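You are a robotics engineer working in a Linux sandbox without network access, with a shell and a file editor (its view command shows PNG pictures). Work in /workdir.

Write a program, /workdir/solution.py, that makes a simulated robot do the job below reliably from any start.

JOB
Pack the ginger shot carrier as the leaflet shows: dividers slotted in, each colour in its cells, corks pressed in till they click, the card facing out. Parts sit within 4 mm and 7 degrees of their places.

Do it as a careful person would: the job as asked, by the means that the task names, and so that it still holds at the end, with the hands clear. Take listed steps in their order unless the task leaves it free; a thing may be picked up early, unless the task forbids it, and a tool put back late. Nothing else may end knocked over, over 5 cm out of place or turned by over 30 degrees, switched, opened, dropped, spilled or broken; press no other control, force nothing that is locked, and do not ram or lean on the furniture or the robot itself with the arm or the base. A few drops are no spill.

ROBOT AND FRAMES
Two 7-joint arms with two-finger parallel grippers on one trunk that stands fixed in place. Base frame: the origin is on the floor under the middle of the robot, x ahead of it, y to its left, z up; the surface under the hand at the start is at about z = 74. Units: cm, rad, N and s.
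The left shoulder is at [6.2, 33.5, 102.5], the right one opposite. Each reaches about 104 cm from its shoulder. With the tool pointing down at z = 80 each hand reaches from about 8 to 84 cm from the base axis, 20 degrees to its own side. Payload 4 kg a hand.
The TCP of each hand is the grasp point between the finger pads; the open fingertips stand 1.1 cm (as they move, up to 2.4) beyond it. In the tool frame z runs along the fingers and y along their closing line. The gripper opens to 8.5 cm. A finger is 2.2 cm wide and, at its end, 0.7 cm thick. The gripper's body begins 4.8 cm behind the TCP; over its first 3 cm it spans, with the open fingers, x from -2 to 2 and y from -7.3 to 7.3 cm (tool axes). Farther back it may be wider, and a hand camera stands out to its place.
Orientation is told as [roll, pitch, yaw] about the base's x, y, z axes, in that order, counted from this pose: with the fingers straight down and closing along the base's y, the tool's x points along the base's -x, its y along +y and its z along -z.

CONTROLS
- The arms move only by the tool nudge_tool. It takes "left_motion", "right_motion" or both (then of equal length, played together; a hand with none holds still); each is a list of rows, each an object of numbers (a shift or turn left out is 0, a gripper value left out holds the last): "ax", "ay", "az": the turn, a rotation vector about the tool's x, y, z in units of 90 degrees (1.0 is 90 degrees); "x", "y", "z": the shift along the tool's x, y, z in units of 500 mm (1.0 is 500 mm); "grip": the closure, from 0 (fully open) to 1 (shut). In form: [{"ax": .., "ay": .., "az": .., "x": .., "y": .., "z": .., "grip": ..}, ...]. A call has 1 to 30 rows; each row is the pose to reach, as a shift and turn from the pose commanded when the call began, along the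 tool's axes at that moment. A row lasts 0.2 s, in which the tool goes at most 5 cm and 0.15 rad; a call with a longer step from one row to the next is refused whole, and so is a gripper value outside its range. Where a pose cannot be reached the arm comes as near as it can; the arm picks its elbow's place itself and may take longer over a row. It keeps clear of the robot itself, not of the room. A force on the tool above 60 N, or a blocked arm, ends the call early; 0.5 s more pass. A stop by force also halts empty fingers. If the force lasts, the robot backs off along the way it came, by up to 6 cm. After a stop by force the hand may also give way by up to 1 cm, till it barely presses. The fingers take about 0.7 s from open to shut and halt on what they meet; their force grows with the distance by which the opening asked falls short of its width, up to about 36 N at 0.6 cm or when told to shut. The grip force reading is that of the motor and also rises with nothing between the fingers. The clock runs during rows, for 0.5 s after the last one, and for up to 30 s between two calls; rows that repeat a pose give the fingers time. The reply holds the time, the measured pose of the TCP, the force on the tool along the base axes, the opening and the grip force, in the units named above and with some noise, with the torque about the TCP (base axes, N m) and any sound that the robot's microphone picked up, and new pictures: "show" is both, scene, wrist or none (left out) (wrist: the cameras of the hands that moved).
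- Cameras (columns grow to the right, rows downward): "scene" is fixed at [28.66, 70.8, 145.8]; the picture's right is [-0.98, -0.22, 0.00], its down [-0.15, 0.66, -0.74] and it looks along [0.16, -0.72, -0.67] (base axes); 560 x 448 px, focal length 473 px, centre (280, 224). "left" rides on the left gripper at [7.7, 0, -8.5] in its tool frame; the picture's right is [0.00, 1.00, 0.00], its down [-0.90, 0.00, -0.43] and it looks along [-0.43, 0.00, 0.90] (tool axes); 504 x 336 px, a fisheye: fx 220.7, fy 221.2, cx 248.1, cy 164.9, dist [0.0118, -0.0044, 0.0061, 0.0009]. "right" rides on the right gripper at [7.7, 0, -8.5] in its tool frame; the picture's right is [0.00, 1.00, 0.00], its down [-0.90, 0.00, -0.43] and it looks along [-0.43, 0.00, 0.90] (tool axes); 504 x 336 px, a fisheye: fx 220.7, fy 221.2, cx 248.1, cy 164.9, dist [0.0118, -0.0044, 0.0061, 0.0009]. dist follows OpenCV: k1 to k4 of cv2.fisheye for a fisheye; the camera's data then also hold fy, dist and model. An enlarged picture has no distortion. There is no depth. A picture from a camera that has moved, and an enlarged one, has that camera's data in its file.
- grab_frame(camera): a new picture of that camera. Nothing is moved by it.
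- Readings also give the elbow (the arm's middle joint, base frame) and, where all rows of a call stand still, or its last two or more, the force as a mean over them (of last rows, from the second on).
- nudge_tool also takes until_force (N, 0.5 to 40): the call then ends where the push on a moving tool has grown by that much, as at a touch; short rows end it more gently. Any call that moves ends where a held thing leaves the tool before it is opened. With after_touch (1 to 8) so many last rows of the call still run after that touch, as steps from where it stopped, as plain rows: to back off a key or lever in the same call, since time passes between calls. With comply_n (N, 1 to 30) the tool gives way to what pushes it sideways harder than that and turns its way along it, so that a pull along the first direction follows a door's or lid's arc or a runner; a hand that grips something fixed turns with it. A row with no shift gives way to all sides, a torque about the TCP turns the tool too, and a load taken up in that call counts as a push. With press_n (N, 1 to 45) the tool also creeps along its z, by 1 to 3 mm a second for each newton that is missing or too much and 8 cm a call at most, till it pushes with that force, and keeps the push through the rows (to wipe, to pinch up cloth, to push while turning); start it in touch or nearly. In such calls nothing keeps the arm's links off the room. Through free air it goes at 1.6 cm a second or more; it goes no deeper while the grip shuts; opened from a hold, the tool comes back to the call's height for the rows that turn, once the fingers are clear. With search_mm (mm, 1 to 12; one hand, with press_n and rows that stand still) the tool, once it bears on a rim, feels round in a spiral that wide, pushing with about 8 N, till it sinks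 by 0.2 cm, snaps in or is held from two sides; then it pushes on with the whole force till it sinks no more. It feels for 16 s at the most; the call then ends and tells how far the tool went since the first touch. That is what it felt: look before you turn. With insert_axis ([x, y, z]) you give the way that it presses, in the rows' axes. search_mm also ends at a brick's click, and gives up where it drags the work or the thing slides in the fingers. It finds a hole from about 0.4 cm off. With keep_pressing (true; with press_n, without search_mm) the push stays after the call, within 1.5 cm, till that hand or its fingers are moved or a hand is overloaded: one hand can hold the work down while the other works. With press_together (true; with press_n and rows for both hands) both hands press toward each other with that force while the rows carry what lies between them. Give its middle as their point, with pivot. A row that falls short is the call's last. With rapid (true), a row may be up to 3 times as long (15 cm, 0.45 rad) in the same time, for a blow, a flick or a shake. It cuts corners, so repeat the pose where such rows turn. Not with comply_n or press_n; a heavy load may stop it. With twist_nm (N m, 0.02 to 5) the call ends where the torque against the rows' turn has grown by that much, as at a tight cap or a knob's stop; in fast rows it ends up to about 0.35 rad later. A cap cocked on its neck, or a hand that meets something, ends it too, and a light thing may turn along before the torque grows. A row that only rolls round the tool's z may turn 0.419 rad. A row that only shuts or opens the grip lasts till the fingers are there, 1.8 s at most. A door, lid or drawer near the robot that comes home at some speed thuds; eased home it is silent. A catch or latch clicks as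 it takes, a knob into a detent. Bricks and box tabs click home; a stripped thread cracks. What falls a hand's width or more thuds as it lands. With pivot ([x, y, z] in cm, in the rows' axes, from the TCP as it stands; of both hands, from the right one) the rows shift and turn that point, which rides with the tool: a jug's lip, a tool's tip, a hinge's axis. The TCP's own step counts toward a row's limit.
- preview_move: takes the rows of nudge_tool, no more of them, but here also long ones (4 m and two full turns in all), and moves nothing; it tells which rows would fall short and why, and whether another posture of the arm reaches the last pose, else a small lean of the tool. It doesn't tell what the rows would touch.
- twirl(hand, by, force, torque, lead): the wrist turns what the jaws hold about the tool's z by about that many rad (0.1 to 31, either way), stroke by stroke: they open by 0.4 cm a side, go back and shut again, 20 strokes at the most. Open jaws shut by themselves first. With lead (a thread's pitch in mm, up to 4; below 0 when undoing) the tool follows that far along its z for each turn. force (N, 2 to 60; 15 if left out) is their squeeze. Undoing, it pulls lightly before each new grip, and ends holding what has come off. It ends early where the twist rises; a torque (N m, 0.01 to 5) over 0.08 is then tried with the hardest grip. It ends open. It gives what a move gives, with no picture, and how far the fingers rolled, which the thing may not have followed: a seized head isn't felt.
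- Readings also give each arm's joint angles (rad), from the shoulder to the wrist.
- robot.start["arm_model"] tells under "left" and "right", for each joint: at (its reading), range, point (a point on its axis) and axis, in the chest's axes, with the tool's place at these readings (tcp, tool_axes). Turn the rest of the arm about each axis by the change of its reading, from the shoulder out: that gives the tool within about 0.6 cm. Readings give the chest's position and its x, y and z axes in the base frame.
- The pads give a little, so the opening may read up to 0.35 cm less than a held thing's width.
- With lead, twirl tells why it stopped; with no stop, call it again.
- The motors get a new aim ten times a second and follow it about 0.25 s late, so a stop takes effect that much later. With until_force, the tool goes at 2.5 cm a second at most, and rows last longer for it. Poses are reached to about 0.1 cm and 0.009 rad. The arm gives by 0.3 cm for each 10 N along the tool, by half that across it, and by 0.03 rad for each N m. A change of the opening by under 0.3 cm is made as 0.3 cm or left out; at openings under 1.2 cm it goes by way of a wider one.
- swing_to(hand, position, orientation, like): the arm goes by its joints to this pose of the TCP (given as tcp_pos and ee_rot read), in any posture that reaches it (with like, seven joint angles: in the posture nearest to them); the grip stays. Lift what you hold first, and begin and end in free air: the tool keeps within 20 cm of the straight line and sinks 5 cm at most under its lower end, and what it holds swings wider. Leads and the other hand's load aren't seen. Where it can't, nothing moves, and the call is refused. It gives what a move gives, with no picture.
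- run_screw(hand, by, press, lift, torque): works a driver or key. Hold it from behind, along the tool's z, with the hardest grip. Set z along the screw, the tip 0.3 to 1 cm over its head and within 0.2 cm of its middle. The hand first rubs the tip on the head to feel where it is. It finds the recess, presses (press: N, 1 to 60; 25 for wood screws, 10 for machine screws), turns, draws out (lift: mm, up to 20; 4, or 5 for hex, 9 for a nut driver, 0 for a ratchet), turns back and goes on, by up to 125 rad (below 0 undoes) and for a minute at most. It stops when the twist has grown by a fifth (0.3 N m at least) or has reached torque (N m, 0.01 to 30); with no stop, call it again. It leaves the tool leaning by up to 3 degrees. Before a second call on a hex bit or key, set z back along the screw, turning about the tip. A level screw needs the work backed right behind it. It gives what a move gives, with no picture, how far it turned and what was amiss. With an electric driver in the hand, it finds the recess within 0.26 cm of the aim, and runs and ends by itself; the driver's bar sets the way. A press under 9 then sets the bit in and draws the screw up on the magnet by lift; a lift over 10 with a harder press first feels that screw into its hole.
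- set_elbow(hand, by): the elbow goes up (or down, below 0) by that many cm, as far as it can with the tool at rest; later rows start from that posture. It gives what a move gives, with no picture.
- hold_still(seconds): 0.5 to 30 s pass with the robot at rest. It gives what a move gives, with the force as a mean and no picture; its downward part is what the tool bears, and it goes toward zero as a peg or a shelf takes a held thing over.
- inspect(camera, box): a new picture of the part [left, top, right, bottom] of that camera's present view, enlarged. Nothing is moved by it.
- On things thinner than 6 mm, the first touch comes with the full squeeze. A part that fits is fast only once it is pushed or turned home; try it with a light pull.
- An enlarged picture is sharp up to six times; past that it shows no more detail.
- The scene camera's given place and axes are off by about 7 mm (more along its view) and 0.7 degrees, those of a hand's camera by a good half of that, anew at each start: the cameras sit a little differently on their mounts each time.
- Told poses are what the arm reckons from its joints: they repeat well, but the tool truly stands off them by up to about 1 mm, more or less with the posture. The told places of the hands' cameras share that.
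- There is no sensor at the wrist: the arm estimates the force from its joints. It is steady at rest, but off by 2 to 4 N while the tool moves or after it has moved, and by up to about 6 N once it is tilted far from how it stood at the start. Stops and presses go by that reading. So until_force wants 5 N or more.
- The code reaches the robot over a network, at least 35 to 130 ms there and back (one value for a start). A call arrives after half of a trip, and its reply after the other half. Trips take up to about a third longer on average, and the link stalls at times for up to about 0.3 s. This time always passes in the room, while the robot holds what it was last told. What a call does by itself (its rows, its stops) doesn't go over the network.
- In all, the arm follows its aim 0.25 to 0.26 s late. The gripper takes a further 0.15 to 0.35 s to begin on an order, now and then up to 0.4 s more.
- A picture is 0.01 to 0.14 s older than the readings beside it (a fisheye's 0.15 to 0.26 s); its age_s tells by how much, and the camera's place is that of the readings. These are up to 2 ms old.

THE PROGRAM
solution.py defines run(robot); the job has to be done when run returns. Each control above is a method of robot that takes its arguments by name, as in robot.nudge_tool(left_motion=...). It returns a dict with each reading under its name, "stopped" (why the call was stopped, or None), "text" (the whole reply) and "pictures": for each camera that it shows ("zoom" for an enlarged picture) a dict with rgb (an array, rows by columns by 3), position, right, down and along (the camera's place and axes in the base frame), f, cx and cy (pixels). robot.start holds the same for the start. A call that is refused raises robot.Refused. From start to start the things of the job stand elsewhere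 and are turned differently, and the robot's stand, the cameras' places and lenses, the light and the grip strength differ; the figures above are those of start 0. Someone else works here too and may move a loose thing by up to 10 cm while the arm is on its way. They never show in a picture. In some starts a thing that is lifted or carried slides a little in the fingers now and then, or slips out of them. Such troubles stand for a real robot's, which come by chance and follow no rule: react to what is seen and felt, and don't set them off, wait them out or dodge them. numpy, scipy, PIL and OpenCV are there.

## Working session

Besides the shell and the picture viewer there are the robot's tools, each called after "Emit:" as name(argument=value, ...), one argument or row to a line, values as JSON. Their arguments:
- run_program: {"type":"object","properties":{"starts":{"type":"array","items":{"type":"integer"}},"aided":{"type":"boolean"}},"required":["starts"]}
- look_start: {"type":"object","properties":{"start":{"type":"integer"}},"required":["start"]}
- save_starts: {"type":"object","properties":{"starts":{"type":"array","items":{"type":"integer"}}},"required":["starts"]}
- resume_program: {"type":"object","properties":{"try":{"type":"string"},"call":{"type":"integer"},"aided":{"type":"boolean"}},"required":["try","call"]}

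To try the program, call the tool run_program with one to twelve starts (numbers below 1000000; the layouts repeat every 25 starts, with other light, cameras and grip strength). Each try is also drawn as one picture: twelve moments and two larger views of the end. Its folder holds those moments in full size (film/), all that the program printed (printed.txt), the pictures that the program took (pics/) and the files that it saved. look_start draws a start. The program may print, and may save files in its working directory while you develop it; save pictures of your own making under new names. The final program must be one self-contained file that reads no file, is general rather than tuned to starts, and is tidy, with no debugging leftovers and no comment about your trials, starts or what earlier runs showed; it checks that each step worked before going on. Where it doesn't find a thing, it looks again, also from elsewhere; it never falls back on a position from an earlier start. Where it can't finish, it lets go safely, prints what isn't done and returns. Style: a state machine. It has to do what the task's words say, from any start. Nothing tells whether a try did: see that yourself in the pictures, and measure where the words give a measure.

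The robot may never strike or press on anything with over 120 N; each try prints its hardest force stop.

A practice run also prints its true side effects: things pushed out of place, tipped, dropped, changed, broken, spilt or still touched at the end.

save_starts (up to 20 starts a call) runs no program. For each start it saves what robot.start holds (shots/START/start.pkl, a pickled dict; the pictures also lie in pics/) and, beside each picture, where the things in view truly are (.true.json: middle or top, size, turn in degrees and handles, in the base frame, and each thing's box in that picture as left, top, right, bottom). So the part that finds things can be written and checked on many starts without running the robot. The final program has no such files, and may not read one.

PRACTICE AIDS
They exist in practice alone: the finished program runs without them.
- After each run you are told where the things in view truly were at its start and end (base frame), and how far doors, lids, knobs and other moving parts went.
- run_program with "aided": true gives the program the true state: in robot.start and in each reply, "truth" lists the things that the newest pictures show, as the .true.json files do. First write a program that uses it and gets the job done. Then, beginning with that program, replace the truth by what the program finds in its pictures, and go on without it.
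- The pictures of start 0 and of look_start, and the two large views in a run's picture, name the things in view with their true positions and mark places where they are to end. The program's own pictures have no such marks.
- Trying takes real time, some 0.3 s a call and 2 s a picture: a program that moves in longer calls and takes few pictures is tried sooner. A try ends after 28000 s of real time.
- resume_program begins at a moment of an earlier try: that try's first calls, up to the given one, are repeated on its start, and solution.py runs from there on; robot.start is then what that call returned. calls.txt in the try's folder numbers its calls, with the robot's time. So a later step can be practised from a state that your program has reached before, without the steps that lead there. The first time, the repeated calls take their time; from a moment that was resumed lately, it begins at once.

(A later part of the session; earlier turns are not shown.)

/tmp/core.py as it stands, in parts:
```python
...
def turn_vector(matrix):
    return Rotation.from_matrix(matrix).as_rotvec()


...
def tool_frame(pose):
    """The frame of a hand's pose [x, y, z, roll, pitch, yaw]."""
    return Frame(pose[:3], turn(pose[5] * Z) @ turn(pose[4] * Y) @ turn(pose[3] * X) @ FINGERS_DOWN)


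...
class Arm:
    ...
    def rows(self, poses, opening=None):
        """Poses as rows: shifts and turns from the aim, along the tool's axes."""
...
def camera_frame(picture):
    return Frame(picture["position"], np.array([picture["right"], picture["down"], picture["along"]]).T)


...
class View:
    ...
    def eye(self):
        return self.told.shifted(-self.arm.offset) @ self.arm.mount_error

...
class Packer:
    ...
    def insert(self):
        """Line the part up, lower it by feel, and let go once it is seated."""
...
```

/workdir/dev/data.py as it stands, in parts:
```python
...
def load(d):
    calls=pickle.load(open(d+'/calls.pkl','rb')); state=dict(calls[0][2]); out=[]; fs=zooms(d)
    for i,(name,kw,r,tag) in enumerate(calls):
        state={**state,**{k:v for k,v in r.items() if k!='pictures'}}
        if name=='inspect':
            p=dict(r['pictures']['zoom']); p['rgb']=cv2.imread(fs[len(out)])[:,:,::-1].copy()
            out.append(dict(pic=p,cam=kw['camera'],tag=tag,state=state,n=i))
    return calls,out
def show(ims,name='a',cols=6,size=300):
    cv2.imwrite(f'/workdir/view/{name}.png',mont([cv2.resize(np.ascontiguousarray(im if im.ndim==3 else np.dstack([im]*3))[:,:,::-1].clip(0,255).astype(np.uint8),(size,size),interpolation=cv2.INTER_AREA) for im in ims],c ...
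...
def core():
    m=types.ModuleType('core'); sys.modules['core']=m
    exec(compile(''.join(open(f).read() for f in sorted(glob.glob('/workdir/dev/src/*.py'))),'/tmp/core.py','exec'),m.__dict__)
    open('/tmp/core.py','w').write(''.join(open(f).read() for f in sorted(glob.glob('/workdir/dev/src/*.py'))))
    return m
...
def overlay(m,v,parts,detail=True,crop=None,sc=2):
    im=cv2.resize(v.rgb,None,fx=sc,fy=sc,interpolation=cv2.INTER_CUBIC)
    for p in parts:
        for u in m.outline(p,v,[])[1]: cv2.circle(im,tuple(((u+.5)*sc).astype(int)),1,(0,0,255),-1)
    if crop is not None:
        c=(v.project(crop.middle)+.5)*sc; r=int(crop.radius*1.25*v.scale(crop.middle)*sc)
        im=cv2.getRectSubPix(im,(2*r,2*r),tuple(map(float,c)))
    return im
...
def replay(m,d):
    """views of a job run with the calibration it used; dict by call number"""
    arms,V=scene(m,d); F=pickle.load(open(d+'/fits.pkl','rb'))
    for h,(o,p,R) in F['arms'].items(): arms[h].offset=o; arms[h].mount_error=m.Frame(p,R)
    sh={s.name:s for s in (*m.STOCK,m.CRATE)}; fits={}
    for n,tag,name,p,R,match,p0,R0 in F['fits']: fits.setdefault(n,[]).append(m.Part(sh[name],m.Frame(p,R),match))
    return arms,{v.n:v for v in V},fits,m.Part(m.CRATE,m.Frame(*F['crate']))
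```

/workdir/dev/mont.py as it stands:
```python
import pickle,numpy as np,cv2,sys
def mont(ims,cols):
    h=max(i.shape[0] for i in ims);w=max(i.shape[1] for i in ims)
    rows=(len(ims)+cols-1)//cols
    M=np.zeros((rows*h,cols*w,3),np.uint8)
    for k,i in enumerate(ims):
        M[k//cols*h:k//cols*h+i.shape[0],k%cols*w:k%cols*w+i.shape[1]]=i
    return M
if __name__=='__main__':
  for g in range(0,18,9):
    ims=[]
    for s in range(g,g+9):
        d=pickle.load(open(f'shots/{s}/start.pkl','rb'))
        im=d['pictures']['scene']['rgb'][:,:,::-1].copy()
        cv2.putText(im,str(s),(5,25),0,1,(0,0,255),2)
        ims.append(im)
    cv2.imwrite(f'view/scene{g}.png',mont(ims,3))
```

```bash
cd /workdir/dev; for f in build.sh L.sh rec.py trace.py data.py ov.py ed.py mock.py tab.py; do echo "#### $f"; cat $f; done; ls ../runs ../shots | head -60
```

```text
#### build.sh
#!/bin/bash
# build.sh [extra dev file]  -> dev build with tracing
cd /workdir && cat dev/src/*.py dev/rec.py > solution.py && echo "STOP_AT=${STOP_AT:-99}" >> solution.py && cat dev/trace.py "$@" >> solution.py && python3 -c "import ast;ast.parse(open('solution.py').read())" && wc -l solution.py
#### L.sh
#!/bin/bash
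cut -c1-${W:-150} /workdir/runs/$1/log.txt | sed "s/stopped in row.*force on the tool.*/STOP/; s/hand out of reach.*/OOR/" | grep -v "^  #.*STOP"
#### rec.py

# ================= DEV TAIL (never in the final program) =================
import pickle as _pickle, time as _time, traceback as _tb
_LOG=open('log.txt','w')
np.set_printoptions(precision=2,suppress=True,linewidth=200)
def dbg(*a): print(*a,file=_LOG,flush=True)
class Recorder:
    def __init__(s,robot):
        s._r=robot; s.Refused=robot.Refused; s.start=robot.start; s.calls=[]; s.tag=''; s.truth={}; s.n=0; s.clock=0
        s._keep('start',{},robot.start)
    def _keep(s,name,kw,r):
        c={k:v for k,v in r.items() if k!='pictures'}
        c['pictures']={k:{a:b for a,b in p.items() if a!='rgb'} for k,p in r.get('pictures',{}).items()}
        s.calls.append((name,kw,c,s.tag)); s.clock=r.get('clock',s.clock)
        t=r.get('truth')
        if t is not None: s.seen=t['things'] if isinstance(t,dict) else t
    def __getattr__(s,name):
        f=getattr(s._r,name)
        def g(**kw):
            s.n+=1
            try: r=f(**kw)
            except s.Refused as e:
                s.calls.append((name,kw,{'refused':str(e)},s.tag)); dbg('  REFUSED',name,e); raise
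            s._keep(name,kw,r)
            ex=[l for l in r['text'].splitlines() if not l.startswith(('left_','right_','chest','clock')) and 'joints allow' not in l] if name not in('inspect','grab_frame') else []
            if ex: dbg(f'  #{s.n} t{s.clock}',ex)
            return r
        return g
    def save(s): _pickle.dump(s.calls,open('calls.pkl','wb'))
def run(robot):
    rec=Recorder(robot)
    try: main(rec)
    except Exception: dbg(_tb.format_exc()); print(_tb.format_exc()[-600:])
    finally: rec.save()
#### trace.py

# ---- dev tracing
def _truth_parts(T):
    out=[]
    for t in T or []:
        n=t['name']; sh={'shor':SHORT,'hand':HANDLE,'labe':CARD,'ging':GINGER,'turm':TURMERIC,'beet':BEETROOT,'cork':CORK}.get(n[:4])
        if sh is not None: out.append((sh,np.array(t['centre']),t['yaw'],t['tilt']))
    return out
def _centre(p): return p.frame(np.vstack(p.shape.hulls)[:,2].max()/2*Z)
def _desc(p,R=None):
    s=f"{p.shape.name[:4]}{_centre(p)} T{np.degrees(p.frame.tilt):.1f} m{p.match:.2f}"
    T=_truth_parts(getattr(R,'seen',None))
    if T and p.shape in STOCK:
        t=min(T,key=lambda t:np.linalg.norm(t[1]-_centre(p)))
        s+=f" |err{_centre(p)-t[1]} T{t[3]}"+('' if t[0] is p.shape else ' IS '+t[0].name)
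    return s
def main(R):
    global Packer
    FITS=[]
    def wrapm(cls,name,after):
        f=getattr(cls,name)
        def g(self,*a,**k):
            t=_time.process_time(); r=f(self,*a,**k); after(self,a,k,r,_time.process_time()-t); return r
        setattr(cls,name,g)
    def state(name):
        f=getattr(Packer,name)
        def g(self):
            R.tag=name; t=_time.process_time(); r=f(self); dt=_time.process_time()-t
            x=''
            if name=='choose' and r is State.GRASP:
                p=self.plan; x=f"[{self.places.index(self.place)}] {p.arm.side} {_desc(p.part)} grasp{p.grasp.pose} o{p.grasp.opening:.1f} packs={p.packs} goal{p.goal.p} T{p.goal.tilt:.2f} yaw{p.goal_yaw:.2f}"
            if name=='study' and r is not State.STUDY: x=' '.join(f"{p.shape.name[:2]}({p.middle[0]:.0f},{p.middle[1]:.0f}|{p.match:.2f}"+(f" T{np.degrees(p.frame.tilt):.0f}" if p.frame.tilt>.02 else '')+')' for p in self.scene.loose)
            if name=='study' and r is State.STUDY: x=str(self.barren[-1])
            if name=='find_crate' and self.scene: x=f"{self.scene.crate.frame.p} {self.scene.crate.frame.yaw:.4f} m{self.scene.crate.match:.2f} off{self.arms[1].offset}"
            dbg(f"== {name}->{r.name} #{R.n} t{R.clock:.0f} cpu{dt:.1f} {x}")
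            if name=='check' and self.place and self.places.index(self.place)>=STOP_AT: return State.FINISH
            return r
        setattr(Packer,name,g)
    for s in State:
        if s is not State.DONE: state(s.name.lower())
    def on_refit(self,a,k,r,dt):
        if R.tag in('study','survey','search'): return
        FITS.append((a[1][0].n,R.tag,r.shape.name,r.frame.p,r.frame.R,r.match,a[0].frame.p,a[0].frame.R))
        dbg(f"   fit#{a[1][0].n} {_desc(r,R)} d{r.middle-a[0].middle} rot{turn_vector(r.frame.R@a[0].frame.R.T)*100}")
    wrapm(Scene,'refit',on_refit)
    def on_view(self,a,k,r,dt): self.n=R.n
    wrapm(View,'__init__',on_view)
    def on_move(self,a,k,r,dt):
        if R.tag in('insert','set_down') and ('until_force' in k or r): dbg(f"   move#{R.n} e{(self.pose-a[-1])*[1,1,1,100,100,100]} F{self.read('wrist_force')} M{self.read('moment')} o{self.opening} {r}")
        elif r: dbg(f"   move#{R.n} to{a[-1]} at{self.pose} q{self.joints} {r}")
    wrapm(Arm,'move',on_move)
    wrapm(Arm,'press',lambda s,a,k,r,dt: dbg(f"   press#{R.n} z{s.pose[2]:.2f} F{s.read('wrist_force')} o{s.opening}"))
    wrapm(Arm,'grip',lambda s,a,k,r,dt: dbg(f"   grip#{R.n} {a[0]:.2f} -> {s.opening} f{s.read('finger_force')}"))
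    P=Packer(R)
    try: P.run()
    finally:
        _pickle.dump(dict(fits=FITS,arms={a.side:(a.offset,a.mount_error.p,a.mount_error.R) for a in P.arms},crate=P.scene and (P.scene.crate.frame.p,P.scene.crate.frame.R)),open('fits.pkl','wb'))
#### data.py
import pickle,cv2,glob,numpy as np,sys,os
sys.path.insert(0,'/workdir/dev')
from mont import mont
def zooms(d): return sorted(glob.glob(d+'/pics/*_zoom.png'),key=lambda f:int(os.path.basename(f).split('_')[0]))
def load(d):
    calls=pickle.load(open(d+'/calls.pkl','rb')); state=dict(calls[0][2]); out=[]; fs=zooms(d)
    for i,(name,kw,r,tag) in enumerate(calls):
        state={**state,**{k:v for k,v in r.items() if k!='pictures'}}
        if name=='inspect':
            p=dict(r['pictures']['zoom']); p['rgb']=cv2.imread(fs[len(out)])[:,:,::-1].copy()
            out.append(dict(pic=p,cam=kw['camera'],tag=tag,state=state,n=i))
    return calls,out
def show(ims,name='a',cols=6,size=300):
    cv2.imwrite(f'/workdir/view/{name}.png',mont([cv2.resize(np.ascontiguousarray(im if im.ndim==3 else np.dstack([im]*3))[:,:,::-1].clip(0,255).astype(np.uint8),(size,size),interpolation=cv2.INTER_AREA) for im in ims],cols))
import types
FLIP=False
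def core():
    m=types.ModuleType('core'); sys.modules['core']=m
    exec(compile(''.join(open(f).read() for f in sorted(glob.glob('/workdir/dev/src/*.py'))),'/tmp/core.py','exec'),m.__dict__)
    open('/tmp/core.py','w').write(''.join(open(f).read() for f in sorted(glob.glob('/workdir/dev/src/*.py'))))
    return m
np.set_printoptions(precision=3,suppress=True,linewidth=170)
def start_of(d,calls):
    st=dict(calls[0][2]); st['pictures']={k:dict(v,rgb=np.zeros((336,504,3) if k!='scene' else (448,560,3),np.uint8)) for k,v in st['pictures'].items()}
    return st
def scene(m,d):
    calls,L=load(d); rd=start_of(d,calls)
    arms={h:m.Arm(None,h,rd) for h in('left','right')}; V=[]
    for l in L:
        rd.update(l['state']); v=m.View(l['pic'],arms[l['cam']]); v.tag=l['tag']; v.rgb=l['pic']['rgb']; v.n=l['n']; v.truth=l['state'].get('truth'); V.append(v)
    return arms,V
def truth_parts(m,T):
    T=T['things'] if isinstance(T,dict) else T; out=[]
    for t in T:
        n=t['name']; sh={'shor':m.SHORT,'hand':m.HANDLE,'labe':m.CARD,'ging':m.GINGER,'turm':m.TURMERIC,'beet':m.BEETROOT,'cork':m.CORK}.get(n[:4])
        if sh is None: continue
        f=m.placed((0,0,0),np.radians(t['yaw']+90+(180 if FLIP and sh in m.BOTTLES else 0)),np.radians(t['tilt'])); f.p=np.array(t['centre'])-f.R[:,2]*np.vstack(sh.hulls)[:,2].max()/2
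        out.append(m.Part(sh,f))
    return out
def overlay(m,v,parts,detail=True,crop=None,sc=2):
    im=cv2.resize(v.rgb,None,fx=sc,fy=sc,interpolation=cv2.INTER_CUBIC)
    for p in parts:
        for u in m.outline(p,v,[])[1]: cv2.circle(im,tuple(((u+.5)*sc).astype(int)),1,(0,0,255),-1)
    if crop is not None:
        c=(v.project(crop.middle)+.5)*sc; r=int(crop.radius*1.25*v.scale(crop.middle)*sc)
        im=cv2.getRectSubPix(im,(2*r,2*r),tuple(map(float,c)))
    return im
def calibrated(m,d):
    arms,V=scene(m,d); T=truth_parts(m,pickle.load(open(d+'/truth.pkl','rb')))
    C=[t for t in T if t.shape is m.CARD][0].frame.p-[14.5,0,0]
    for h,a in arms.items():
        vs=[v for v in V if v.arm is a and v.tag!='close' and v.shows(C[None]+[0,0,4])[0]]
        c=m.Part(m.CRATE,m.placed(C)); sp=[2,2,1,1e-4,1e-4,.1]
        c=m.fit(c,vs,sp,1.5,calibrate=True); c=m.fit(c,vs,sp,.2,calibrate=True); a.offset=c.frame.p-C
    return arms,V,T,m.Part(m.CRATE,m.placed(C))
def replay(m,d):
    """views of a job run with the calibration it used; dict by call number"""
    arms,V=scene(m,d); F=pickle.load(open(d+'/fits.pkl','rb'))
    for h,(o,p,R) in F['arms'].items(): arms[h].offset=o; arms[h].mount_error=m.Frame(p,R)
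    sh={s.name:s for s in (*m.STOCK,m.CRATE)}; fits={}
    for n,tag,name,p,R,match,p0,R0 in F['fits']: fits.setdefault(n,[]).append(m.Part(sh[name],m.Frame(p,R),match))
    return arms,{v.n:v for v in V},fits,m.Part(m.CRATE,m.Frame(*F['crate']))
#### ov.py
# ov.py run n1 n2 ... -> view/a.png with the fits drawn in (suffix r: raw)
from data import *
m=core(); ims=[]
for a in sys.argv[1:]:
    if '_' in a: arms,V,fits,crate=replay(m,'runs/'+a); continue
    n=int(a.rstrip('r')); ims.append(overlay(m,V[n],[] if a[-1]=='r' else fits.get(n,fits.get(n-1,[crate]))))
show(ims,'a',min(3,len(ims)) if len(ims)<7 else 4,480 if len(ims)>6 else 600 if len(ims)>2 else 800)
#### ed.py
def sub(f,a,b,n=1):
    f='/workdir/dev/src/'+f if '/' not in f else f
    s=open(f).read(); assert a in s,(f,a); open(f,'w').write(s.replace(a,b,n))
def between(f,a,b,new):
    f='/workdir/dev/src/'+f
    s=open(f).read(); i=s.index(a); j=s.index(b,i+1) if b else len(s); open(f,'w').write(s[:i]+new+s[j:])
#### mock.py
"""Kinematic dry run of the state machine on the 25 layouts, with vision replaced by the truth."""
import os; os.chdir('/workdir')
from data import *
import time,tab,traceback
from dataclasses import replace
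m=core()
class Mock:
    class Refused(Exception): pass
    def __init__(s,start):
        s.start=start; s.rd={k:v for k,v in start.items()}; s.t=0; s.short=0; s.swings=0
        chest=m.Frame(start['chest position'],np.array(start['chest axes']).T)
        s.ch={h:m.Chain(start['arm_model'][h],chest) for h in('left','right')}
        s.q={h:np.array(start[h+'_joint angles']) for h in s.ch}
        s.f={h:m.tool_frame(np.r_[start[h+'_tcp_pos'],start[h+'_ee_rot']]) for h in s.ch}
    def out(s,h,text='',stopped=None):
        p=m.tool_pose(s.f[h]); s.rd.update({h+'_tcp_pos':p[:3],h+'_ee_rot':p[3:],h+'_joint angles':s.q[h],'text':text,'stopped':stopped}); return dict(s.rd)
    def nudge_tool(s,**k):
        h='left' if 'left_motion' in k else 'right'; f0=s.f[h]; s.t+=.5
        assert len(k[h+'_motion'])<=30
        for r in k[h+'_motion']:
            f=f0@m.Frame(50*np.array([r['x'],r['y'],r['z']]),m.turn(np.pi/2*np.array([r['ax'],r['ay'],r['az']])))
            assert np.linalg.norm(f.p-s.f[h].p)<5 and np.linalg.norm(m.turn_vector(f.R@s.f[h].R.T))<.15
            q=s.ch[h].track(s.q[h],f,0); s.t+=.2
            if q is None: s.short+=1; return s.out(h,'out of reach')
            s.q[h],s.f[h]=q,f
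            if 'grip' in r: s.rd[h+'_opening']=(1-r['grip'])*8.5 if r['grip']<1 else s.P.plan.grasp.width
        return s.out(h,'click')
    def swing_to(s,hand,position,orientation,like):
        f=m.tool_frame(np.r_[position,orientation]); q=np.array(like); f0=s.ch[hand].forward(q)[0]
        for p in m.steps(m.tool_pose(f0,orientation[2]),np.r_[position,orientation]): q=s.ch[hand].track(q,m.tool_frame(p))
        s.t+=np.abs(q-s.q[hand]).max()*3; s.swings+=1
        s.q[hand],s.f[hand]=q,f; return s.out(hand)
class V:
    def __init__(s,arm): s.tool=arm.frame
m.Arm.look=lambda s,t,r:V(s)
def dry(n,verbose=False):
    st=pickle.load(open(f'shots/{n}/start.pkl','rb')); R=Mock(st); T=truth_parts(m,tab.truth(n))
    for t in T: t.match=1
    C=[t for t in T if t.shape is m.CARD][0].frame.p-[14.5,0,0]
    m.find_crate=lambda v,h:m.Part(m.CRATE,m.placed(C)); m.fit=lambda p,*a,**k:replace(p,match=1)
    def fl(s,v): s.leaflet=m.Part(m.LEAFLET,m.placed(C+[25,1,-.6])); s.loose=T
    m.Scene.find_leaflet=fl; m.Scene.drop_absent=lambda s,v:None; m.Scene.take_stock=lambda s,v,b=():None
    P=R.P=m.Packer(R); log=[]; ch=P.choose; go=P.go
    def choose():
        t=time.process_time(); r=ch(); dt=time.process_time()-t
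        if r is m.State.GRASP:
            p=P.plan; log.append(f"{p.arm.side[0].upper() if p.packs else '('+p.arm.side[0]}{p.part.shape.name[:2]}"+(f"p{p.grasp.pose[4]:.1f}" if abs(p.grasp.pose[4])>.01 else '')+('' if p.packs else ')')+(f"[{dt:.0f}s]" if dt>5 else ''))
            if verbose: print(log[-1],p.part.middle,p.grasp.pose,p.goal.p,p.goal_yaw,p.arm.joints)
        elif P.place: log.append('FAIL '+P.place.shape.name)
        return r
    P.choose=choose
    try: P.run()
    except Exception: print(traceback.format_exc()[-900:])
    print(n,f't{R.t:.0f} short{R.short} swings{R.swings}',' '.join(log),flush=True)
    return P
m.print=lambda *a:None
if __name__=='__main__':
    for n in sys.argv[1:]: dry(int(n),len(sys.argv)==2)
#### tab.py
import json,pickle,numpy as np
def truth(s):
    T={}
    for c in ('scene','left','right'):
        for t in json.load(open(f'shots/{s}/pics/000_{c}.true.json'))['things']:
            T[(t['name'],tuple(t['centre']))]=t
    return list(T.values())
if __name__=='__main__':
  for s in range(27):
    d=pickle.load(open(f'shots/{s}/start.pkl','rb'))
    T=truth(s)
    print('==',s,len(T),'L',d['left_tcp_pos'],'R',d['right_tcp_pos'],'cam',d['pictures']['scene']['position'],'chest',d['chest position'][2])
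    def f(t): return f"{t['name'][:4]}({t['centre'][0]},{t['centre'][1]},{t['centre'][2]}|{t['yaw']:.0f}"+(f" T{t['tilt']}" if t['tilt'] else '')+')'
    print('  ',' '.join(f(t) for t in T if 'cork' not in t['name'] and 'bottle' not in t['name']))
    print('  ',' '.join(f(t) for t in T if 'bottle' in t['name']))
    print('  ',' '.join(f(t)[4:] for t in T if 'cork' in t['name']))
../runs:
002_start1
004_start7
005_start0
006_start0
007_start0
008_start0
009_start0
010_start0
011_start1
011_start11
011_start12
011_start14
011_start17
011_start2
011_start3
011_start8
012_start12
013_start12
014_start0
014_start16
014_start19
014_start5
015_start17
015_start3
016_start12
016_start17
017_start12
017_start16
017_start20
017_start24

../shots:
0
1
10
11
12
13
14
15
16
17
18
19
2
20
21
22
23
24
25
26
27
28
29
3
4
5
6
```

View /workdir/start0/pics/000_scene.png

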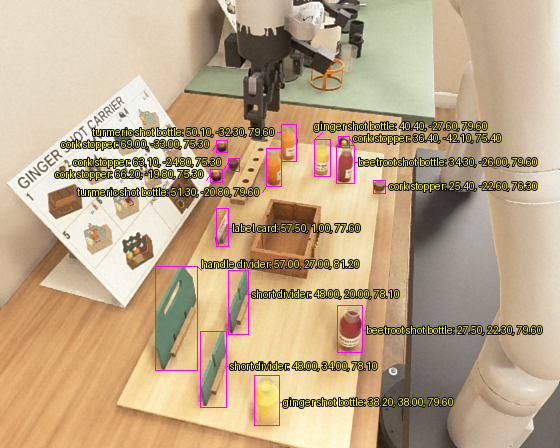

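```bash
cd /workdir; ls runs/017_start16 runs/017_start16/film; W=200 dev/L.sh 017_start16 | tail -45
```

```text
runs/017_start16:
calls.pkl
calls.txt
film
film.png
fits.pkl
log.txt
pics
printed.txt
solution.py

runs/017_start16/film:
00_0s.png
01_42s.png
02_79s.png
03_111s.png
04_160s.png
05_227s.png
06_317s.png
07_443s.png
08_611s.png
09_719s.png
10_841s.png
11_943s.png
   fit#519 card[37.13 -4.15 83.06] T0.5 m0.73 |err[ 0.23 -0.05 -0.24] T4 d[ 0.05 -0.1   0.3 ] rot[ 1.88 -0.3  -0.37]
   fit#519 crat[43.04 -4.   77.77] T0.0 m0.56 d[ 0.05 -0.07 -0.  ] rot[-0.    0.    0.33]
   move#527 e[ 0.03 -0.05  0.78  0.    0.    0.  ] F[-0.9  1.   1.1] M[-0.22 -0.23  0.14] o0.21 STOP
   fit#529 card[37.09 -4.24 83.47] T0.0 m0.60 |err[ 0.29 -0.34 -0.03] T3 d[ 0.06 -0.28  0.21] rot[-0.67 -0.5   0.1 ]
   fit#529 crat[43.01 -4.   77.77] T0.0 m0.60 d[ 0.02 -0.07 -0.  ] rot[0.   0.   0.72]
   fit#542 card[36.97 -4.03 82.71] T0.0 m0.39 |err[ 0.27 -0.33 -0.09] T3 d[-0.06 -0.04 -0.04] rot[ 0.02  0.59 -0.11]
   fit#542 crat[43.   -4.   77.77] T0.0 m0.61 d[ 0.01 -0.07 -0.  ] rot[0.   0.   0.78]
   fit#546 card[36.98 -4.03 82.68] T0.0 m0.42 |err[ 0.28 -0.23 -0.02] T3 d[-0.06  0.05 -0.06] rot[ 1.31  0.59 -0.13]
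   fit#546 crat[43.01 -4.   77.77] T0.0 m0.59 d[ 0.02 -0.08 -0.  ] rot[0.   0.   0.88]
   move#548 e[0.01 0.01 1.05 0.   0.   0.  ] F[-1.   0.6  0.5] M[-0.18 -0.28  0.26] o0.21 STOP
   fit#550 card[37.1 -4.2 83.4] T0.0 m0.57 |err[ 0.4 -0.4  0.2] T3 d[ 0.09 -0.15  0.17] rot[ 0.54 -0.61 -0.23]
   fit#550 crat[43.01 -3.97 77.77] T0.0 m0.60 d[ 0.02 -0.05 -0.  ] rot[0.   0.   0.91]
   fit#560 card[36.96 -4.01 82.63] T0.0 m0.44 |err[ 0.36 -0.41  0.23] T3 d[-0.09  0.    0.05] rot[ 0.68 -0.26 -0.08]
   fit#560 crat[43.05 -4.   77.77] T0.0 m0.63 d[ 0.06 -0.08 -0.  ] rot[0.   0.   0.09]
   fit#568 card[36.99 -4.09 82.58] T0.0 m0.49 |err[ 0.29 -0.49  0.18] T3 d[-0.08 -0.04 -0.04] rot[ 0.13 -0.07 -0.08]
   fit#568 crat[43.05 -4.   77.77] T0.0 m0.63 d[ 0.06 -0.07 -0.  ] rot[0.   0.   0.11]
   move#576 e[0.05 0.01 1.14 0.   0.2  0.  ] F[-1.6  0.3  1.9] M[-0.03 -0.14  0.04] o0.21 STOP
   fit#578 card[37.14 -4.21 83.39] T0.0 m0.58 |err[ 0.44 -0.71  0.29] T3 d[ 0.11 -0.15  0.17] rot[ 0.48 -0.18 -0.07]
   fit#578 crat[43.05 -4.01 77.77] T0.0 m0.64 d[ 0.06 -0.08 -0.  ] rot[ 0.   -0.    0.01]
   fit#583 card[36.95 -4.01 82.7 ] T0.0 m0.36 |err[ 0.35 -0.61  0.3 ] T3 d[-0.14  0.08 -0.01] rot[ 0.82  0.36 -0.23]
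   fit#583 crat[43.07 -4.01 77.76] T0.0 m0.69 d[ 0.08 -0.08 -0.01] rot[0.   0.   0.07]
   fit#590 card[37.04 -4.02 82.69] T0.0 m0.41 |err[ 0.34 -0.62  0.39] T3 d[-0.1   0.02  0.06] rot[ 0.41  0.08 -0.29]
   fit#590 crat[43.05 -4.   77.77] T0.0 m0.67 d[ 0.06 -0.07 -0.  ] rot[0.   0.   0.08]
   move#592 e[0.02 0.01 1.3  0.   0.   0.  ] F[-0.7  1.4  0. ] M[-0.09 -0.2  -0.09] o0.21 STOP
   fit#594 card[36.92 -4.17 83.04] T0.0 m0.52 |err[ 0.32 -0.77  0.24] T3 d[-0.15 -0.13 -0.08] rot[-1.77  0.78 -0.1 ]
   fit#594 crat[43.07 -4.01 77.76] T0.0 m0.68 d[ 0.08 -0.09 -0.01] rot[ 0.    0.   -0.02]
   fit#604 card[37.15 -4.13 83.14] T0.0 m0.65 |err[ 0.35 -0.93  0.64] T3 d[ 0.04 -0.14  0.39] rot[-1.21  0.07 -0.45]
   fit#604 crat[43.03 -3.98 77.77] T0.0 m0.68 d[ 0.04 -0.06  0.  ] rot[0.   0.   0.19]
   fit#608 card[37.12 -4.1  82.87] T0.0 m0.55 |err[ 0.32 -1.    0.77] T4 d[ 0.03 -0.08  0.24] rot[ 0.24 -0.4  -0.6 ]
   fit#608 crat[43.03 -4.   77.77] T0.0 m0.65 d[ 0.04 -0.08 -0.  ] rot[0.   0.   0.19]
   move#613 e[ 0.   -0.09  1.47  0.1  -0.1   0.  ] F[0.  0.1 2. ] M[-0.02  0.07  0.17] o0.21 STOP
   fit#615 card[37.09 -3.9  83.57] T0.0 m0.55 |err[ 0.39 -0.9   0.97] T4 d[0.02 0.07 0.21] rot[ 1.45 -0.36 -0.3 ]
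   fit#615 crat[43.03 -4.02 77.77] T0.0 m0.67 d[ 0.04 -0.09 -0.  ] rot[ 0.    0.   -0.02]
   fit#618 card[37.01 -3.95 82.46] T0.0 m0.63 |err[ 0.31 -0.85  0.76] T3 d[-0.06  0.09 -0.23] rot[-1.27  1.16  0.37]
   fit#618 crat[43.04 -4.01 77.77] T0.0 m0.73 d[ 0.05 -0.08 -0.  ] rot[0.   0.   0.18]
   fit#624 card[37.04 -4.03 82.69] T0.0 m0.53 |err[ 0.34 -0.83  0.79] T4 d[-0.02 -0.02 -0.03] rot[ 0.13  0.07 -0.11]
   fit#624 crat[43.04 -4.   77.77] T0.0 m0.68 d[ 0.05 -0.07 -0.  ] rot[0.   0.   0.31]
   move#626 e[-0.01  0.02 -0.04  0.4   0.    0.1 ] F[-3.4  1.1  0.3] M[-0.17 -0.03  0.32] o0.21 None
   fit#627 card[36.82 -3.86 81.28] T0.0 m0.59 |err[ 0.12 -0.66  0.78] T4 d[-0.19  0.17 -0.07] rot[-2.25 -0.06 -0.22]
   grip#629 1.10 -> 1.08 f0.1
== insert->CHECK #630 t930 cpu2.6 
   fit#631 card[37.18 -3.81 79.74] T0.5 m0.62 |err[ 0.88 -0.61  2.14] T12 d[0.35 0.09 0.17] rot[0.74 0.4  0.09]
== check->CHOOSE #631 t930 cpu0.0 
== choose->FINISH #631 t930 cpu0.0 
== finish->DONE #634 t943 cpu0.0 
```

```bash
cd /workdir; cat > /tmp/q1.py <<'E'
import sys; sys.path.insert(0,'/workdir/dev')
from data import *
m=core()
for d in ('017_start16','017_start20'):
    calls=pickle.load(open(f'runs/{d}/calls.pkl','rb')); st=dict(calls[0][2]); rows={'left':[],'right':[]}
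    for name,kw,r,tag in calls:
        st.update({k:v for k,v in r.items() if k!='pictures'})
        if name=='inspect':
            h=kw['camera']; T=m.tool_frame(np.r_[st[h+'_tcp_pos'],st[h+'_ee_rot']]); C=m.camera_frame(r['pictures']['zoom']); rows[h].append((T,C))
    print(calls[40][2].keys() if d.endswith('16') else '')
    for h,R in rows.items():
        rv=np.array([m.turn_vector((R[0][0].R.T@R[0][1].R).T@(T.R.T@C.R)) for T,C in R])
        A=np.vstack([np.c_[T.R,np.eye(3)] for T,C in R]); b=np.concatenate([C.p-T.p for T,C in R]); x=np.linalg.lstsq(A,b,rcond=None)[0]
        print(d,h,'rot sd',rv.std(0)*1000,'max',np.abs(rv-rv.mean(0)).max(0)*1000,'lever,bias',x,'res',(b-A@x).std())
print(repr(R[5][1].R[0,0]),repr(R[5][1].p[0]))
for d in ('017_start12','017_start16','017_start24'):
    calls=pickle.load(open(f'runs/{d}/calls.pkl','rb')); last=None; print(d)
    for i,(name,kw,r,tag) in enumerate(calls):
        t=r.get('truth')
        if t is None: continue
        t=t['things'] if isinstance(t,dict) else t
        c=[(x['centre'],x['yaw']) for x in t if x['name'].startswith('hand') and abs(x['centre'][2]-81.8)<.15]
        if c and c[0]!=last: last=c[0]; print('  ',i,tag,last)
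E
python3 /tmp/q1.py; grep -n "== choose" runs/017_start16/log.txt | cut -c1-90
```

```text
dict_keys(['stopped', 'text', '2.03 times; it has an f, cx and cy of its own', 'truth', 'pictures'])
017_start16 left rot sd [1.469 1.2   0.846] max [2.872 3.193 1.944] lever,bias [ 7.686  0.006 -8.444 -0.     0.092  0.029] res 0.01750750034425818
017_start16 right rot sd [1.552 1.35  0.929] max [3.062 3.043 2.66 ] lever,bias [ 7.685  0.001 -8.459  0.    -0.009 -0.039] res 0.01806664722725822

017_start20 left rot sd [0.852 1.031 0.767] max [2.328 2.453 2.279] lever,bias [ 7.681 -0.005 -8.463 -0.03  -0.083  0.008] res 0.016783232864488327
017_start20 right rot sd [0.709 1.083 0.833] max [1.737 2.306 1.817] lever,bias [ 7.678 -0.005 -8.471  0.003  0.013 -0.05 ] res 0.01639045634499017
np.float64(0.0398) np.float64(51.1)
017_start12
   164 insert ([48.1, -4.1, 81.8], -90.0)
017_start16
   200 insert ([43.1, -3.8, 81.9], -90.0)
   201 insert ([43.0, -3.8, 81.8], -90.0)
   480 insert ([43.1, -3.8, 81.8], -90.0)
017_start24
   232 insert ([43.0, -8.7, 81.9], -90.0)
   233 insert ([43.0, -8.7, 81.8], -90.0)
   267 insert ([43.1, -8.7, 81.8], -90.0)
   269 insert ([43.0, -8.7, 81.8], -90.0)
   301 insert ([43.1, -8.7, 81.8], -90.0)
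   306 insert ([43.0, -8.7, 81.8], -90.0)
   344 insert ([43.1, -8.7, 81.8], -90.0)
5:== choose->GRASP #78 t107 cpu0.0 [0] left shor[47.97 15.01 78.07] T0.0 m0.57 grasp[47.97
23:== choose->GRASP #100 t138 cpu0.1 [1] left shor[47.93 29.06 78.07] T0.0 m0.63 grasp[47.
32:== choose->GRASP #114 t157 cpu0.0 [1] left shor[47.98 29.18 78.07] T0.0 m0.72 grasp[47.
50:== choose->GRASP #135 t184 cpu0.0 [2] left hand[57.07 21.99 81.19] T0.0 m0.67 grasp[57.
84:== choose->GRASP #203 t274 cpu0.1 [3] right ging[ 48.   -25.85  79.61] T0.0 m0.61 grasp
101:== choose->GRASP #220 t302 cpu0.1 [4] left ging[61.25 17.55 79.74] T0.0 m0.68 grasp[61
118:== choose->GRASP #238 t336 cpu0.1 [5] right turm[ 27.67 -23.04  79.6 ] T0.0 m0.53 gras
135:== choose->GRASP #255 t364 cpu0.1 [6] right turm[ 34.23 -42.72  79.67] T0.0 m0.54 gras
152:== choose->GRASP #272 t392 cpu0.1 [7] left beet[32.65 20.15 79.59] T0.0 m0.49 grasp[32
169:== choose->GRASP #289 t421 cpu0.1 [8] right beet[ 44.61 -39.52  79.72] T0.0 m0.63 gras
186:== choose->GRASP #307 t452 cpu0.1 [9] right cork[33.79 -3.23 76.27] T0.0 m0.83 grasp[3
203:== choose->GRASP #324 t479 cpu0.1 [10] left cork[39.38 11.56 76.29] T0.0 m0.88 grasp[3
220:== choose->GRASP #342 t512 cpu0.1 [11] right cork[ 35.46 -19.45  76.19] T0.0 m0.86 gra
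237:== choose->GRASP #359 t541 cpu0.1 [12] right cork[ 26.74 -16.05  76.19] T0.0 m0.86 gra
254:== choose->GRASP #377 t569 cpu0.1 [13] right cork[ 39.91 -27.34  76.34] T0.0 m0.90 gra
271:== choose->GRASP #396 t600 cpu1.3 [14] right cork[ 67.89 -34.91  75.34] T180.0 m0.80 g
282:== choose->GRASP #410 t623 cpu0.1 [14] right cork[ 44.51 -39.34  76.42] T90.0 m0.80 gr
292:== choose->GRASP #434 t661 cpu2.1 [14] right cork[ 42.04 -54.39  75.28] T180.0 m0.84 g
304:== choose->GRASP #450 t694 cpu0.2 [14] right cork[ 43.45 -27.33  76.42] T90.0 m0.84 gr
315:== choose->GRASP #466 t722 cpu0.1 [14] right cork[ 43.91 -27.91  76.32] T0.0 m0.84 gra
332:== choose->GRASP #483 t748 cpu0.1 [15] right card[57.5  -3.93 77.57] T0.0 m0.70 grasp[
390:== choose->FINISH #631 t930 cpu0.0 
```

```bash
cd /workdir; W=170 dev/L.sh 017_start24 | sed -n 1,100p
```

```text
== find_crate->SURVEY #38 t69 cpu1.4 [43.04 -8.9  74.88] 0.0001 m0.79 off[-0.03 -0.05  0.  ]
== survey->STUDY #69 t94 cpu1.8 
== study->STUDY #76 t121 cpu24.4 [ 32.23 -10.14  78.47]
== study->STUDY #83 t153 cpu17.0 [26.78 15.11 78.43]
== study->STUDY #90 t181 cpu15.5 [ 35.18 -38.81  78.37]
== study->STUDY #96 t201 cpu12.9 [30.3   1.95 78.46]
== study->STUDY #100 t214 cpu4.3 [ 28.88 -24.73  77.02]
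== study->CHOOSE #100 t214 cpu0.0 sh(48,10|0.52) sh(48,24|0.56) ha(57,17|0.58) ca(58,-9|0.56) tu(27,-39|0.49) co(48,-33|0.81) co(45,-48|0.81) co(33,-48|0.82) co(63,-38|0.
== choose->GRASP #100 t214 cpu0.0 [0] left shor[48.04  9.93 77.98] T0.0 m0.52 grasp[48.04  9.93 81.33  0.    0.    1.57] o2.1 packs=True goal[ 43.04 -11.45  75.48] T0.00 
   fit#104 shor[48.07 10.11 77.98] T0.0 m0.77 |err[ 0.07  0.11 -0.12] T0 d[ 0.02  0.18 -0.  ] rot[-0.01 -0.01 -0.17]
   fit#106 shor[48.05 10.12 77.98] T0.0 m0.75 |err[ 0.05  0.12 -0.12] T0 d[-0.02  0.01 -0.  ] rot[-0.01 -0.01 -0.14]
   grip#108 0.00 -> 0.51 f34.4
== grasp->CARRY #108 t230 cpu0.1 
== carry->INSERT #110 t236 cpu0.0 
   fit#111 shor[ 43.22 -11.37  84.55] T0.8 m0.80 |err[ 0.02  0.13 -0.15] T1 d[ 0.07 -0.06 -0.05] rot[-0.73  0.7   0.21]
   fit#111 crat[43.05 -8.89 77.69] T0.0 m0.74 d[0.01 0.   0.01] rot[-0.   -0.    0.09]
   fit#114 shor[ 43.18 -11.33  84.1 ] T0.6 m0.81 |err[ 0.08  0.07 -0.2 ] T0 d[ 0.   -0.01 -0.  ] rot[-0.12  0.07  0.17]
   fit#114 crat[43.08 -8.9  77.69] T0.0 m0.75 d[ 0.03 -0.    0.01] rot[-0.   -0.    0.16]
   move#116 e[ 0.   -0.05  0.72  0.   -0.2   0.2 ] F[ 0.  -1.  -0.9] M[ 0.16 -0.21 -0.14] o0.48 STOP
   fit#118 shor[ 43.13 -11.27  84.65] T0.5 m0.78 |err[ 0.03  0.13 -0.15] T1 d[ 0.01  0.   -0.  ] rot[ 0.21 -0.69 -0.01]
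   fit#118 crat[43.06 -8.89 77.69] T0.0 m0.77 d[0.02 0.   0.01] rot[ 0.   -0.    0.03]
   fit#126 shor[ 43.18 -11.31  84.1 ] T0.2 m0.76 |err[-0.02  0.09 -0.2 ] T0 d[-0.    0.01  0.  ] rot[ 0.02  0.2  -0.13]
   fit#126 crat[43.03 -8.88 77.69] T0.0 m0.76 d[-0.01  0.02  0.01] rot[-0.   -0.    0.23]
   move#128 e[ 0.01 -0.03  0.79  0.    0.6   0.  ] F[ 0.7  0.7 -0.1] M[-0.12  0.    0.11] o0.48 STOP
   fit#130 shor[ 43.15 -11.2   84.54] T0.6 m0.77 |err[ 0.05  0.1  -0.16] T1 d[-0.    0.   -0.03] rot[ 0.09 -0.2   0.07]
   fit#130 crat[43.05 -8.89 77.68] T0.0 m0.75 d[0.01 0.   0.  ] rot[-0.   -0.    0.03]
   fit#137 shor[ 43.19 -11.34  84.06] T0.0 m0.78 |err[ 0.09  0.06 -0.14] T0 d[0.   0.   0.04] rot[-0.08  0.05 -0.13]
   fit#137 crat[43.06 -8.9  77.68] T0.0 m0.75 d[ 0.02 -0.    0.  ] rot[-0.   -0.    0.11]
   move#139 e[-0.05 -0.04  0.82  0.    0.    0.  ] F[-0.8 -0.9 -1.1] M[ 0.3  -0.34 -0.1 ] o0.48 STOP
   fit#141 shor[ 43.16 -11.3   84.55] T0.0 m0.80 |err[ 0.06  0.1  -0.15] T0 d[-0.   -0.   -0.05] rot[-0.09 -0.4   0.24]
   fit#141 crat[43.07 -8.89 77.69] T0.0 m0.76 d[0.02 0.   0.01] rot[ 0.   -0.    0.04]
   fit#154 shor[ 43.16 -11.34  84.12] T0.0 m0.78 |err[ 0.06  0.06 -0.18] T0 d[ 0.01 -0.    0.05] rot[ 0.09  0.18 -0.18]
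   fit#154 crat[43.04 -8.9  77.68] T0.0 m0.75 d[ 0.   -0.01  0.  ] rot[-0.   -0.    0.11]
   move#156 e[ 0.03 -0.03  0.01  0.1  -0.4   0.  ] F[-0.2 -2.1  1.3] M[0.13 0.01 0.1 ] o0.48 None
   fit#157 shor[ 43.18 -11.36  82.68] T0.0 m0.81 |err[ 0.08  0.04 -0.22] T0 d[ 0.01  0.   -0.04] rot[-0.27 -0.59 -0.14]
   move#159 e[ 0.01  0.   -0.01 -0.5  -0.8   0.  ] F[ 0.3 -0.7  1.8] M[ 0.06 -0.02  0.01] o0.48 None
   move#160 e[ 0.04 -0.04  0.17 -0.4   0.    0.1 ] F[-1.5 -2.4  4.2] M[ 0.29 -0.58 -0.01] o0.48 None
   grip#161 1.40 -> 1.41 f0.1
== insert->CHECK #162 t294 cpu1.0 
   fit#163 shor[ 43.17 -11.38  78.55] T0.8 m0.69 |err[-0.03  0.02 -0.15] T0 d[ 0.08  0.09 -0.03] rot[-0.92 -1.1   0.11]
== check->CHOOSE #163 t294 cpu0.0 
== choose->GRASP #163 t294 cpu0.1 [1] left shor[48.   24.   77.98] T0.0 m0.56 grasp[48.   24.   81.32  0.    0.    4.71] o2.1 packs=True goal[43.04 -6.35 75.48] T0.00 yaw
   fit#165 shor[48.03 24.04 77.98] T0.0 m0.68 |err[ 0.03  0.04 -0.12] T0 d[ 0.03  0.04 -0.  ] rot[ 0.    0.01 -0.38]
   fit#167 shor[48.02 24.03 77.98] T0.0 m0.63 |err[ 0.02  0.03 -0.12] T0 d[-0.01 -0.01 -0.  ] rot[ 0.    0.01 -0.44]
   grip#169 0.00 -> 0.48 f33.9
== grasp->CARRY #169 t304 cpu0.1 
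  #170 t305.7 ['stopped in row 5 (left hand): the held thing left the tool; the commanded pose is now the measured one']
   move#170 to[48.02 24.03 91.58 -0.    0.    4.71] at[48.01 24.   89.25 -0.    0.    4.72] q[ 0.56  0.49  0.5   1.81 -0.28  0.92 -1.51] stopped in row 5 (left hand): the
== search->STUDY #177 t313 cpu0.1 
== study->CHOOSE #177 t313 cpu0.0 ha(57,17|0.50) ca(58,-9|0.56) tu(27,-39|0.49) co(48,-33|0.81) co(45,-48|0.81) co(33,-48|0.82) co(63,-38|0.74) co(63,-51|0.78) be(34,-21|
== choose->GRASP #177 t313 cpu0.0 [1] left shor[48.05 24.31 77.99] T0.0 m0.61 grasp[48.05 24.31 81.33  0.    0.    4.71] o2.1 packs=True goal[43.04 -6.35 75.48] T0.00 yaw
   fit#179 shor[48.05 24.31 77.98] T0.0 m0.72 |err[ 0.05  0.11 -0.12] T0 d[ 0.    0.01 -0.  ] rot[-0.   -0.   -0.05]
   fit#181 shor[48.04 24.22 77.98] T0.0 m0.68 |err[ 0.04  0.02 -0.12] T0 d[-0.01 -0.09 -0.  ] rot[ 0.   -0.   -0.12]
   grip#183 0.00 -> 0.48 f34.6
== grasp->CARRY #183 t321 cpu0.1 
== carry->INSERT #185 t327 cpu0.0 
   fit#186 shor[43.05 -6.28 84.65] T0.3 m0.81 |err[ 0.05  0.12 -0.05] T0 d[-0.01 -0.06  0.02] rot[-0.28  0.59 -0.1 ]
   fit#186 crat[43.1  -8.85 77.7 ] T0.0 m0.81 d[0.06 0.04 0.01] rot[-0.   -0.    0.28]
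   fit#189 shor[43.18 -6.19 84.07] T0.0 m0.82 |err[ 0.08  0.11 -0.13] T0 d[-0.01 -0.02 -0.01] rot[-0.13  0.02  0.29]
   fit#189 crat[43.14 -8.85 77.69] T0.0 m0.80 d[0.1  0.04 0.01] rot[-0.   -0.    0.27]
   fit#193 shor[43.22 -6.12 84.03] T0.0 m0.80 |err[ 0.02  0.08 -0.07] T0 d[0.   0.01 0.  ] rot[ 0.09  0.09 -0.08]
   fit#193 crat[43.11 -8.85 77.68] T0.0 m0.79 d[ 0.07  0.04 -0.  ] rot[-0.   -0.    0.23]
   move#195 e[-0.06  0.01  0.01  0.    0.    0.  ] F[ 0.6 -1.5 -0.2] M[ 0.   -0.08  0.17] o0.48 None
   fit#196 shor[43.18 -6.14 82.74] T0.0 m0.81 |err[ 0.08  0.06 -0.06] T0 d[ 0.   -0.01  0.01] rot[-0.3   0.02  0.01]
   move#198 e[-0.07  0.03  0.    0.    0.    0.  ] F[ 0.8 -2.5 -1.1] M[0.16 0.08 0.14] o0.48 None
   move#199 e[0.02 0.01 0.2  0.   0.   0.  ] F[ 1.1 -0.6  1. ] M[0.11 0.14 0.08] o0.48 None
   grip#200 1.40 -> 1.41 f0.2
== insert->CHECK #201 t342 cpu0.4 
   fit#202 shor[43.28 -6.11 78.67] T0.0 m0.71 |err[ 0.18  0.09 -0.03] T0 d[0.27 0.14 0.09] rot[0.03 0.05 0.45]
== check->CHOOSE #202 t342 cpu0.0 
== choose->GRASP #202 t342 cpu0.0 [2] left hand[57.11 17.06 81.11] T0.0 m0.50 grasp[57.13 15.56 87.57  0.    0.    1.58] o2.1 packs=True goal[43.04 -8.9  75.48] T0.00 yaw
   fit#204 hand[56.99 17.08 81.11] T0.0 m0.66 |err[-0.01  0.08 -0.09] T0 d[-0.12  0.02  0.  ] rot[ 0.01  0.   -1.19]
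   fit#206 hand[57.07 17.06 81.11] T0.0 m0.67 |err[ 0.07  0.06 -0.09] T0 d[ 0.08 -0.02 -0.  ] rot[ 0.02 -0.01 -1.43]
   grip#208 0.00 -> 0.48 f33.8
== grasp->CARRY #208 t352 cpu0.1 
== carry->INSERT #210 t357 cpu0.0 
   fit#211 hand[43.03 -8.87 88.63] T0.1 m0.79 |err[ 0.03  0.13 -0.37] T0 d[-0.06  0.   -0.23] rot[-0.25  0.34 -0.28]
   fit#211 crat[43.12 -8.69 77.69] T0.0 m0.70 d[0.08 0.21 0.01] rot[-0.   -0.    0.29]
   fit#219 hand[43.22 -8.68 88.36] T0.0 m0.81 |err[ 0.02  0.12 -0.34] T0 d[-0.01 -0.01  0.04] rot[0.09 0.03 0.12]
   fit#219 crat[43.14 -8.68 77.69] T0.0 m0.70 d[0.1  0.21 0.01] rot[-0.   -0.    0.35]
   fit#226 hand[43.25 -8.67 88.38] T0.0 m0.83 |err[ 0.05  0.13 -0.32] T0 d[-0.  0.  0.] rot[-0.01  0.03 -0.07]
   fit#226 crat[43.11 -8.69 77.69] T0.0 m0.70 d[0.06 0.21 0.01] rot[-0.   -0.    0.37]
   move#228 e[-0.08  0.01 -0.03  0.2   0.    0.  ] F[ 1.3 -1.9 -1. ] M[ 0.46  0.11 -0.07] o0.48 None
   fit#229 hand[43.17 -8.68 86.05] T0.0 m0.82 |err[ 0.07  0.12 -0.15] T0 d[ 0.01 -0.02  0.18] rot[ 0.84 -0.01 -0.18]
   move#231 e[-0.05  0.02 -0.04  0.    0.    0.  ] F[-0.1 -2.7 -1.4] M[ 0.54 -0.15  0.07] o0.48 None
   move#232 e[-0.07  0.02  0.01 -0.2   0.1   0.  ] F[-0.3 -2.  -1.1] M[ 0.35 -0.26 -0.02] o0.48 None
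   grip#233 1.40 -> 1.41 f0.0
== insert->CHECK #234 t386 cpu0.4 
   fit#235 hand[43.14 -8.74 81.93] T0.2 m0.60 |err[ 0.14 -0.04  0.13] T0 d[ 0.2  -0.11  0.22] rot[0.31 0.12 0.26]
== check->CHOOSE #235 t386 cpu0.0 
== choose->GRASP #235 t386 cpu0.1 [3] right ging[ 32.19 -10.1   79.56] T0.0 m0.45 grasp[ 32.19 -10.11  84.97   0.     0.    -1.57] o4.1 packs=True goal[45.59 -3.79 75.48]
   fit#238 ging[ 32.2  -10.12  79.57] T0.0 m0.49 |err[ 0.1   0.08 -0.03] T0 d[ 0.01 -0.01  0.  ] rot[ 0.02 -0.03  5.47]
   fit#240 ging[ 32.22 -10.09  79.57] T0.0 m0.47 |err[ 0.12  0.11 -0.03] T0 d[0.02 0.03 0.  ] rot[ 0.01 -0.03  3.  ]
   grip#242 0.00 -> 2.4 f36.5
== grasp->CARRY #242 t399 cpu0.1 
== carry->INSERT #244 t406 cpu0.0 
   fit#245 ging[45.89 -3.88 87.34] T0.3 m0.57 |err[0.29 0.02 0.34] T0 d[ 0.18 -0.05  0.01] rot[-0.04  1.03  0.01]
   fit#245 crat[43.12 -8.69 77.68] T0.0 m0.70 d[0.08 0.21 0.  ] rot[-0.    0.    0.33]
   fit#248 ging[45.74 -3.54 86.82] T0.0 m0.56 |err[0.24 0.06 0.22] T1 d[-0.01 -0.01 -0.04] rot[ 0.05 -0.31 -0.01]
   fit#248 crat[43.11 -8.68 77.68] T0.0 m0.74 d[0.06 0.21 0.  ] rot[-0.    0.    0.35]
```

```bash
cd /workdir; W=150 dev/L.sh 017_start12 | tail -32 | head -14; python3 - <<'E'
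import sys; sys.path.insert(0,'/workdir/dev')
from data import *
m=core(); arms,V,fits,crate=replay(m,'runs/017_start12')
ns=[n for n in V if V[n].tag=='insert' and n in fits and fits[n][0].shape is m.CARD][:2]
print(ns)
ims=[overlay(m,V[k],[]) for n in ns[:1] for k in (n,n+1)]
cal=[v for v in V.values() if v.tag=='find_crate']
ims+=[overlay(m,cal[k],[]) for k in (2,4)]
show(ims,'a',2,640)
E
```

```text
   fit#401 crat[47.99 -4.11 77.67] T0.0 m0.76 d[ 0.06 -0.05 -0.01] rot[ 0.   0.  -0.2]
   fit#412 card[42.08 -4.05 82.53] T0.0 m0.67 |err[ 0.08 -0.15 -0.37] T1 d[-0.02  0.03 -0.1 ] rot[ 0.78 -0.37 -0.14]
   fit#412 crat[47.99 -4.09 77.67] T0.0 m0.78 d[ 0.06 -0.04 -0.01] rot[ 0.    0.   -0.25]
   move#414 e[0.   0.   0.61 0.2  0.2  0.  ] F[-0.4 -0.1  0.9] M[-0.16  0.03 -0.12] o0.21 STOP
   fit#416 card[42.12 -4.02 82.99] T0.0 m0.75 |err[ 0.12 -0.12 -0.41] T1 d[ 0.    0.06 -0.03] rot[-0.46 -0.35 -0.23]
   fit#416 crat[48.   -4.11 77.66] T0.0 m0.77 d[ 0.07 -0.05 -0.01] rot[ 0.   -0.   -0.32]
   fit#420 card[42.09 -4.03 82.65] T0.0 m0.68 |err[ 0.09 -0.03 -0.45] T1 d[ 0.01  0.03 -0.  ] rot[-0.35 -0.01  0.16]
   fit#420 crat[47.98 -4.11 77.67] T0.0 m0.79 d[ 0.05 -0.05 -0.01] rot[ 0.    0.   -0.34]
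   fit#426 card[42.09 -3.99 82.32] T0.0 m0.72 |err[ 0.09  0.01 -0.68] T1 d[-0.    0.07 -0.26] rot[0.67 0.26 0.23]
   fit#426 crat[48.   -4.09 77.67] T0.0 m0.78 d[ 0.07 -0.03 -0.  ] rot[ 0.    0.   -0.31]
   move#433 e[0.   0.01 0.28 0.1  0.1  0.  ] F[-1.8 -0.9  1.7] M[ 0.09 -0.31  0.04] o0.21 STOP
   fit#435 card[42.06 -4.24 83.18] T0.0 m0.70 |err[ 0.06 -0.14 -0.62] T1 d[-0.   -0.13  0.07] rot[-0.48  0.34 -0.06]
   fit#435 crat[47.98 -4.13 77.67] T0.0 m0.73 d[ 0.05 -0.08 -0.01] rot[ 0.   0.  -0.2]
   fit#440 card[42.06 -4.04 82.64] T0.0 m0.77 |err[ 0.16 -0.04 -0.66] T1 d[ 0.    0.06 -0.06] rot[ 0.69 -0.19  0.28]
[385, 390]
```

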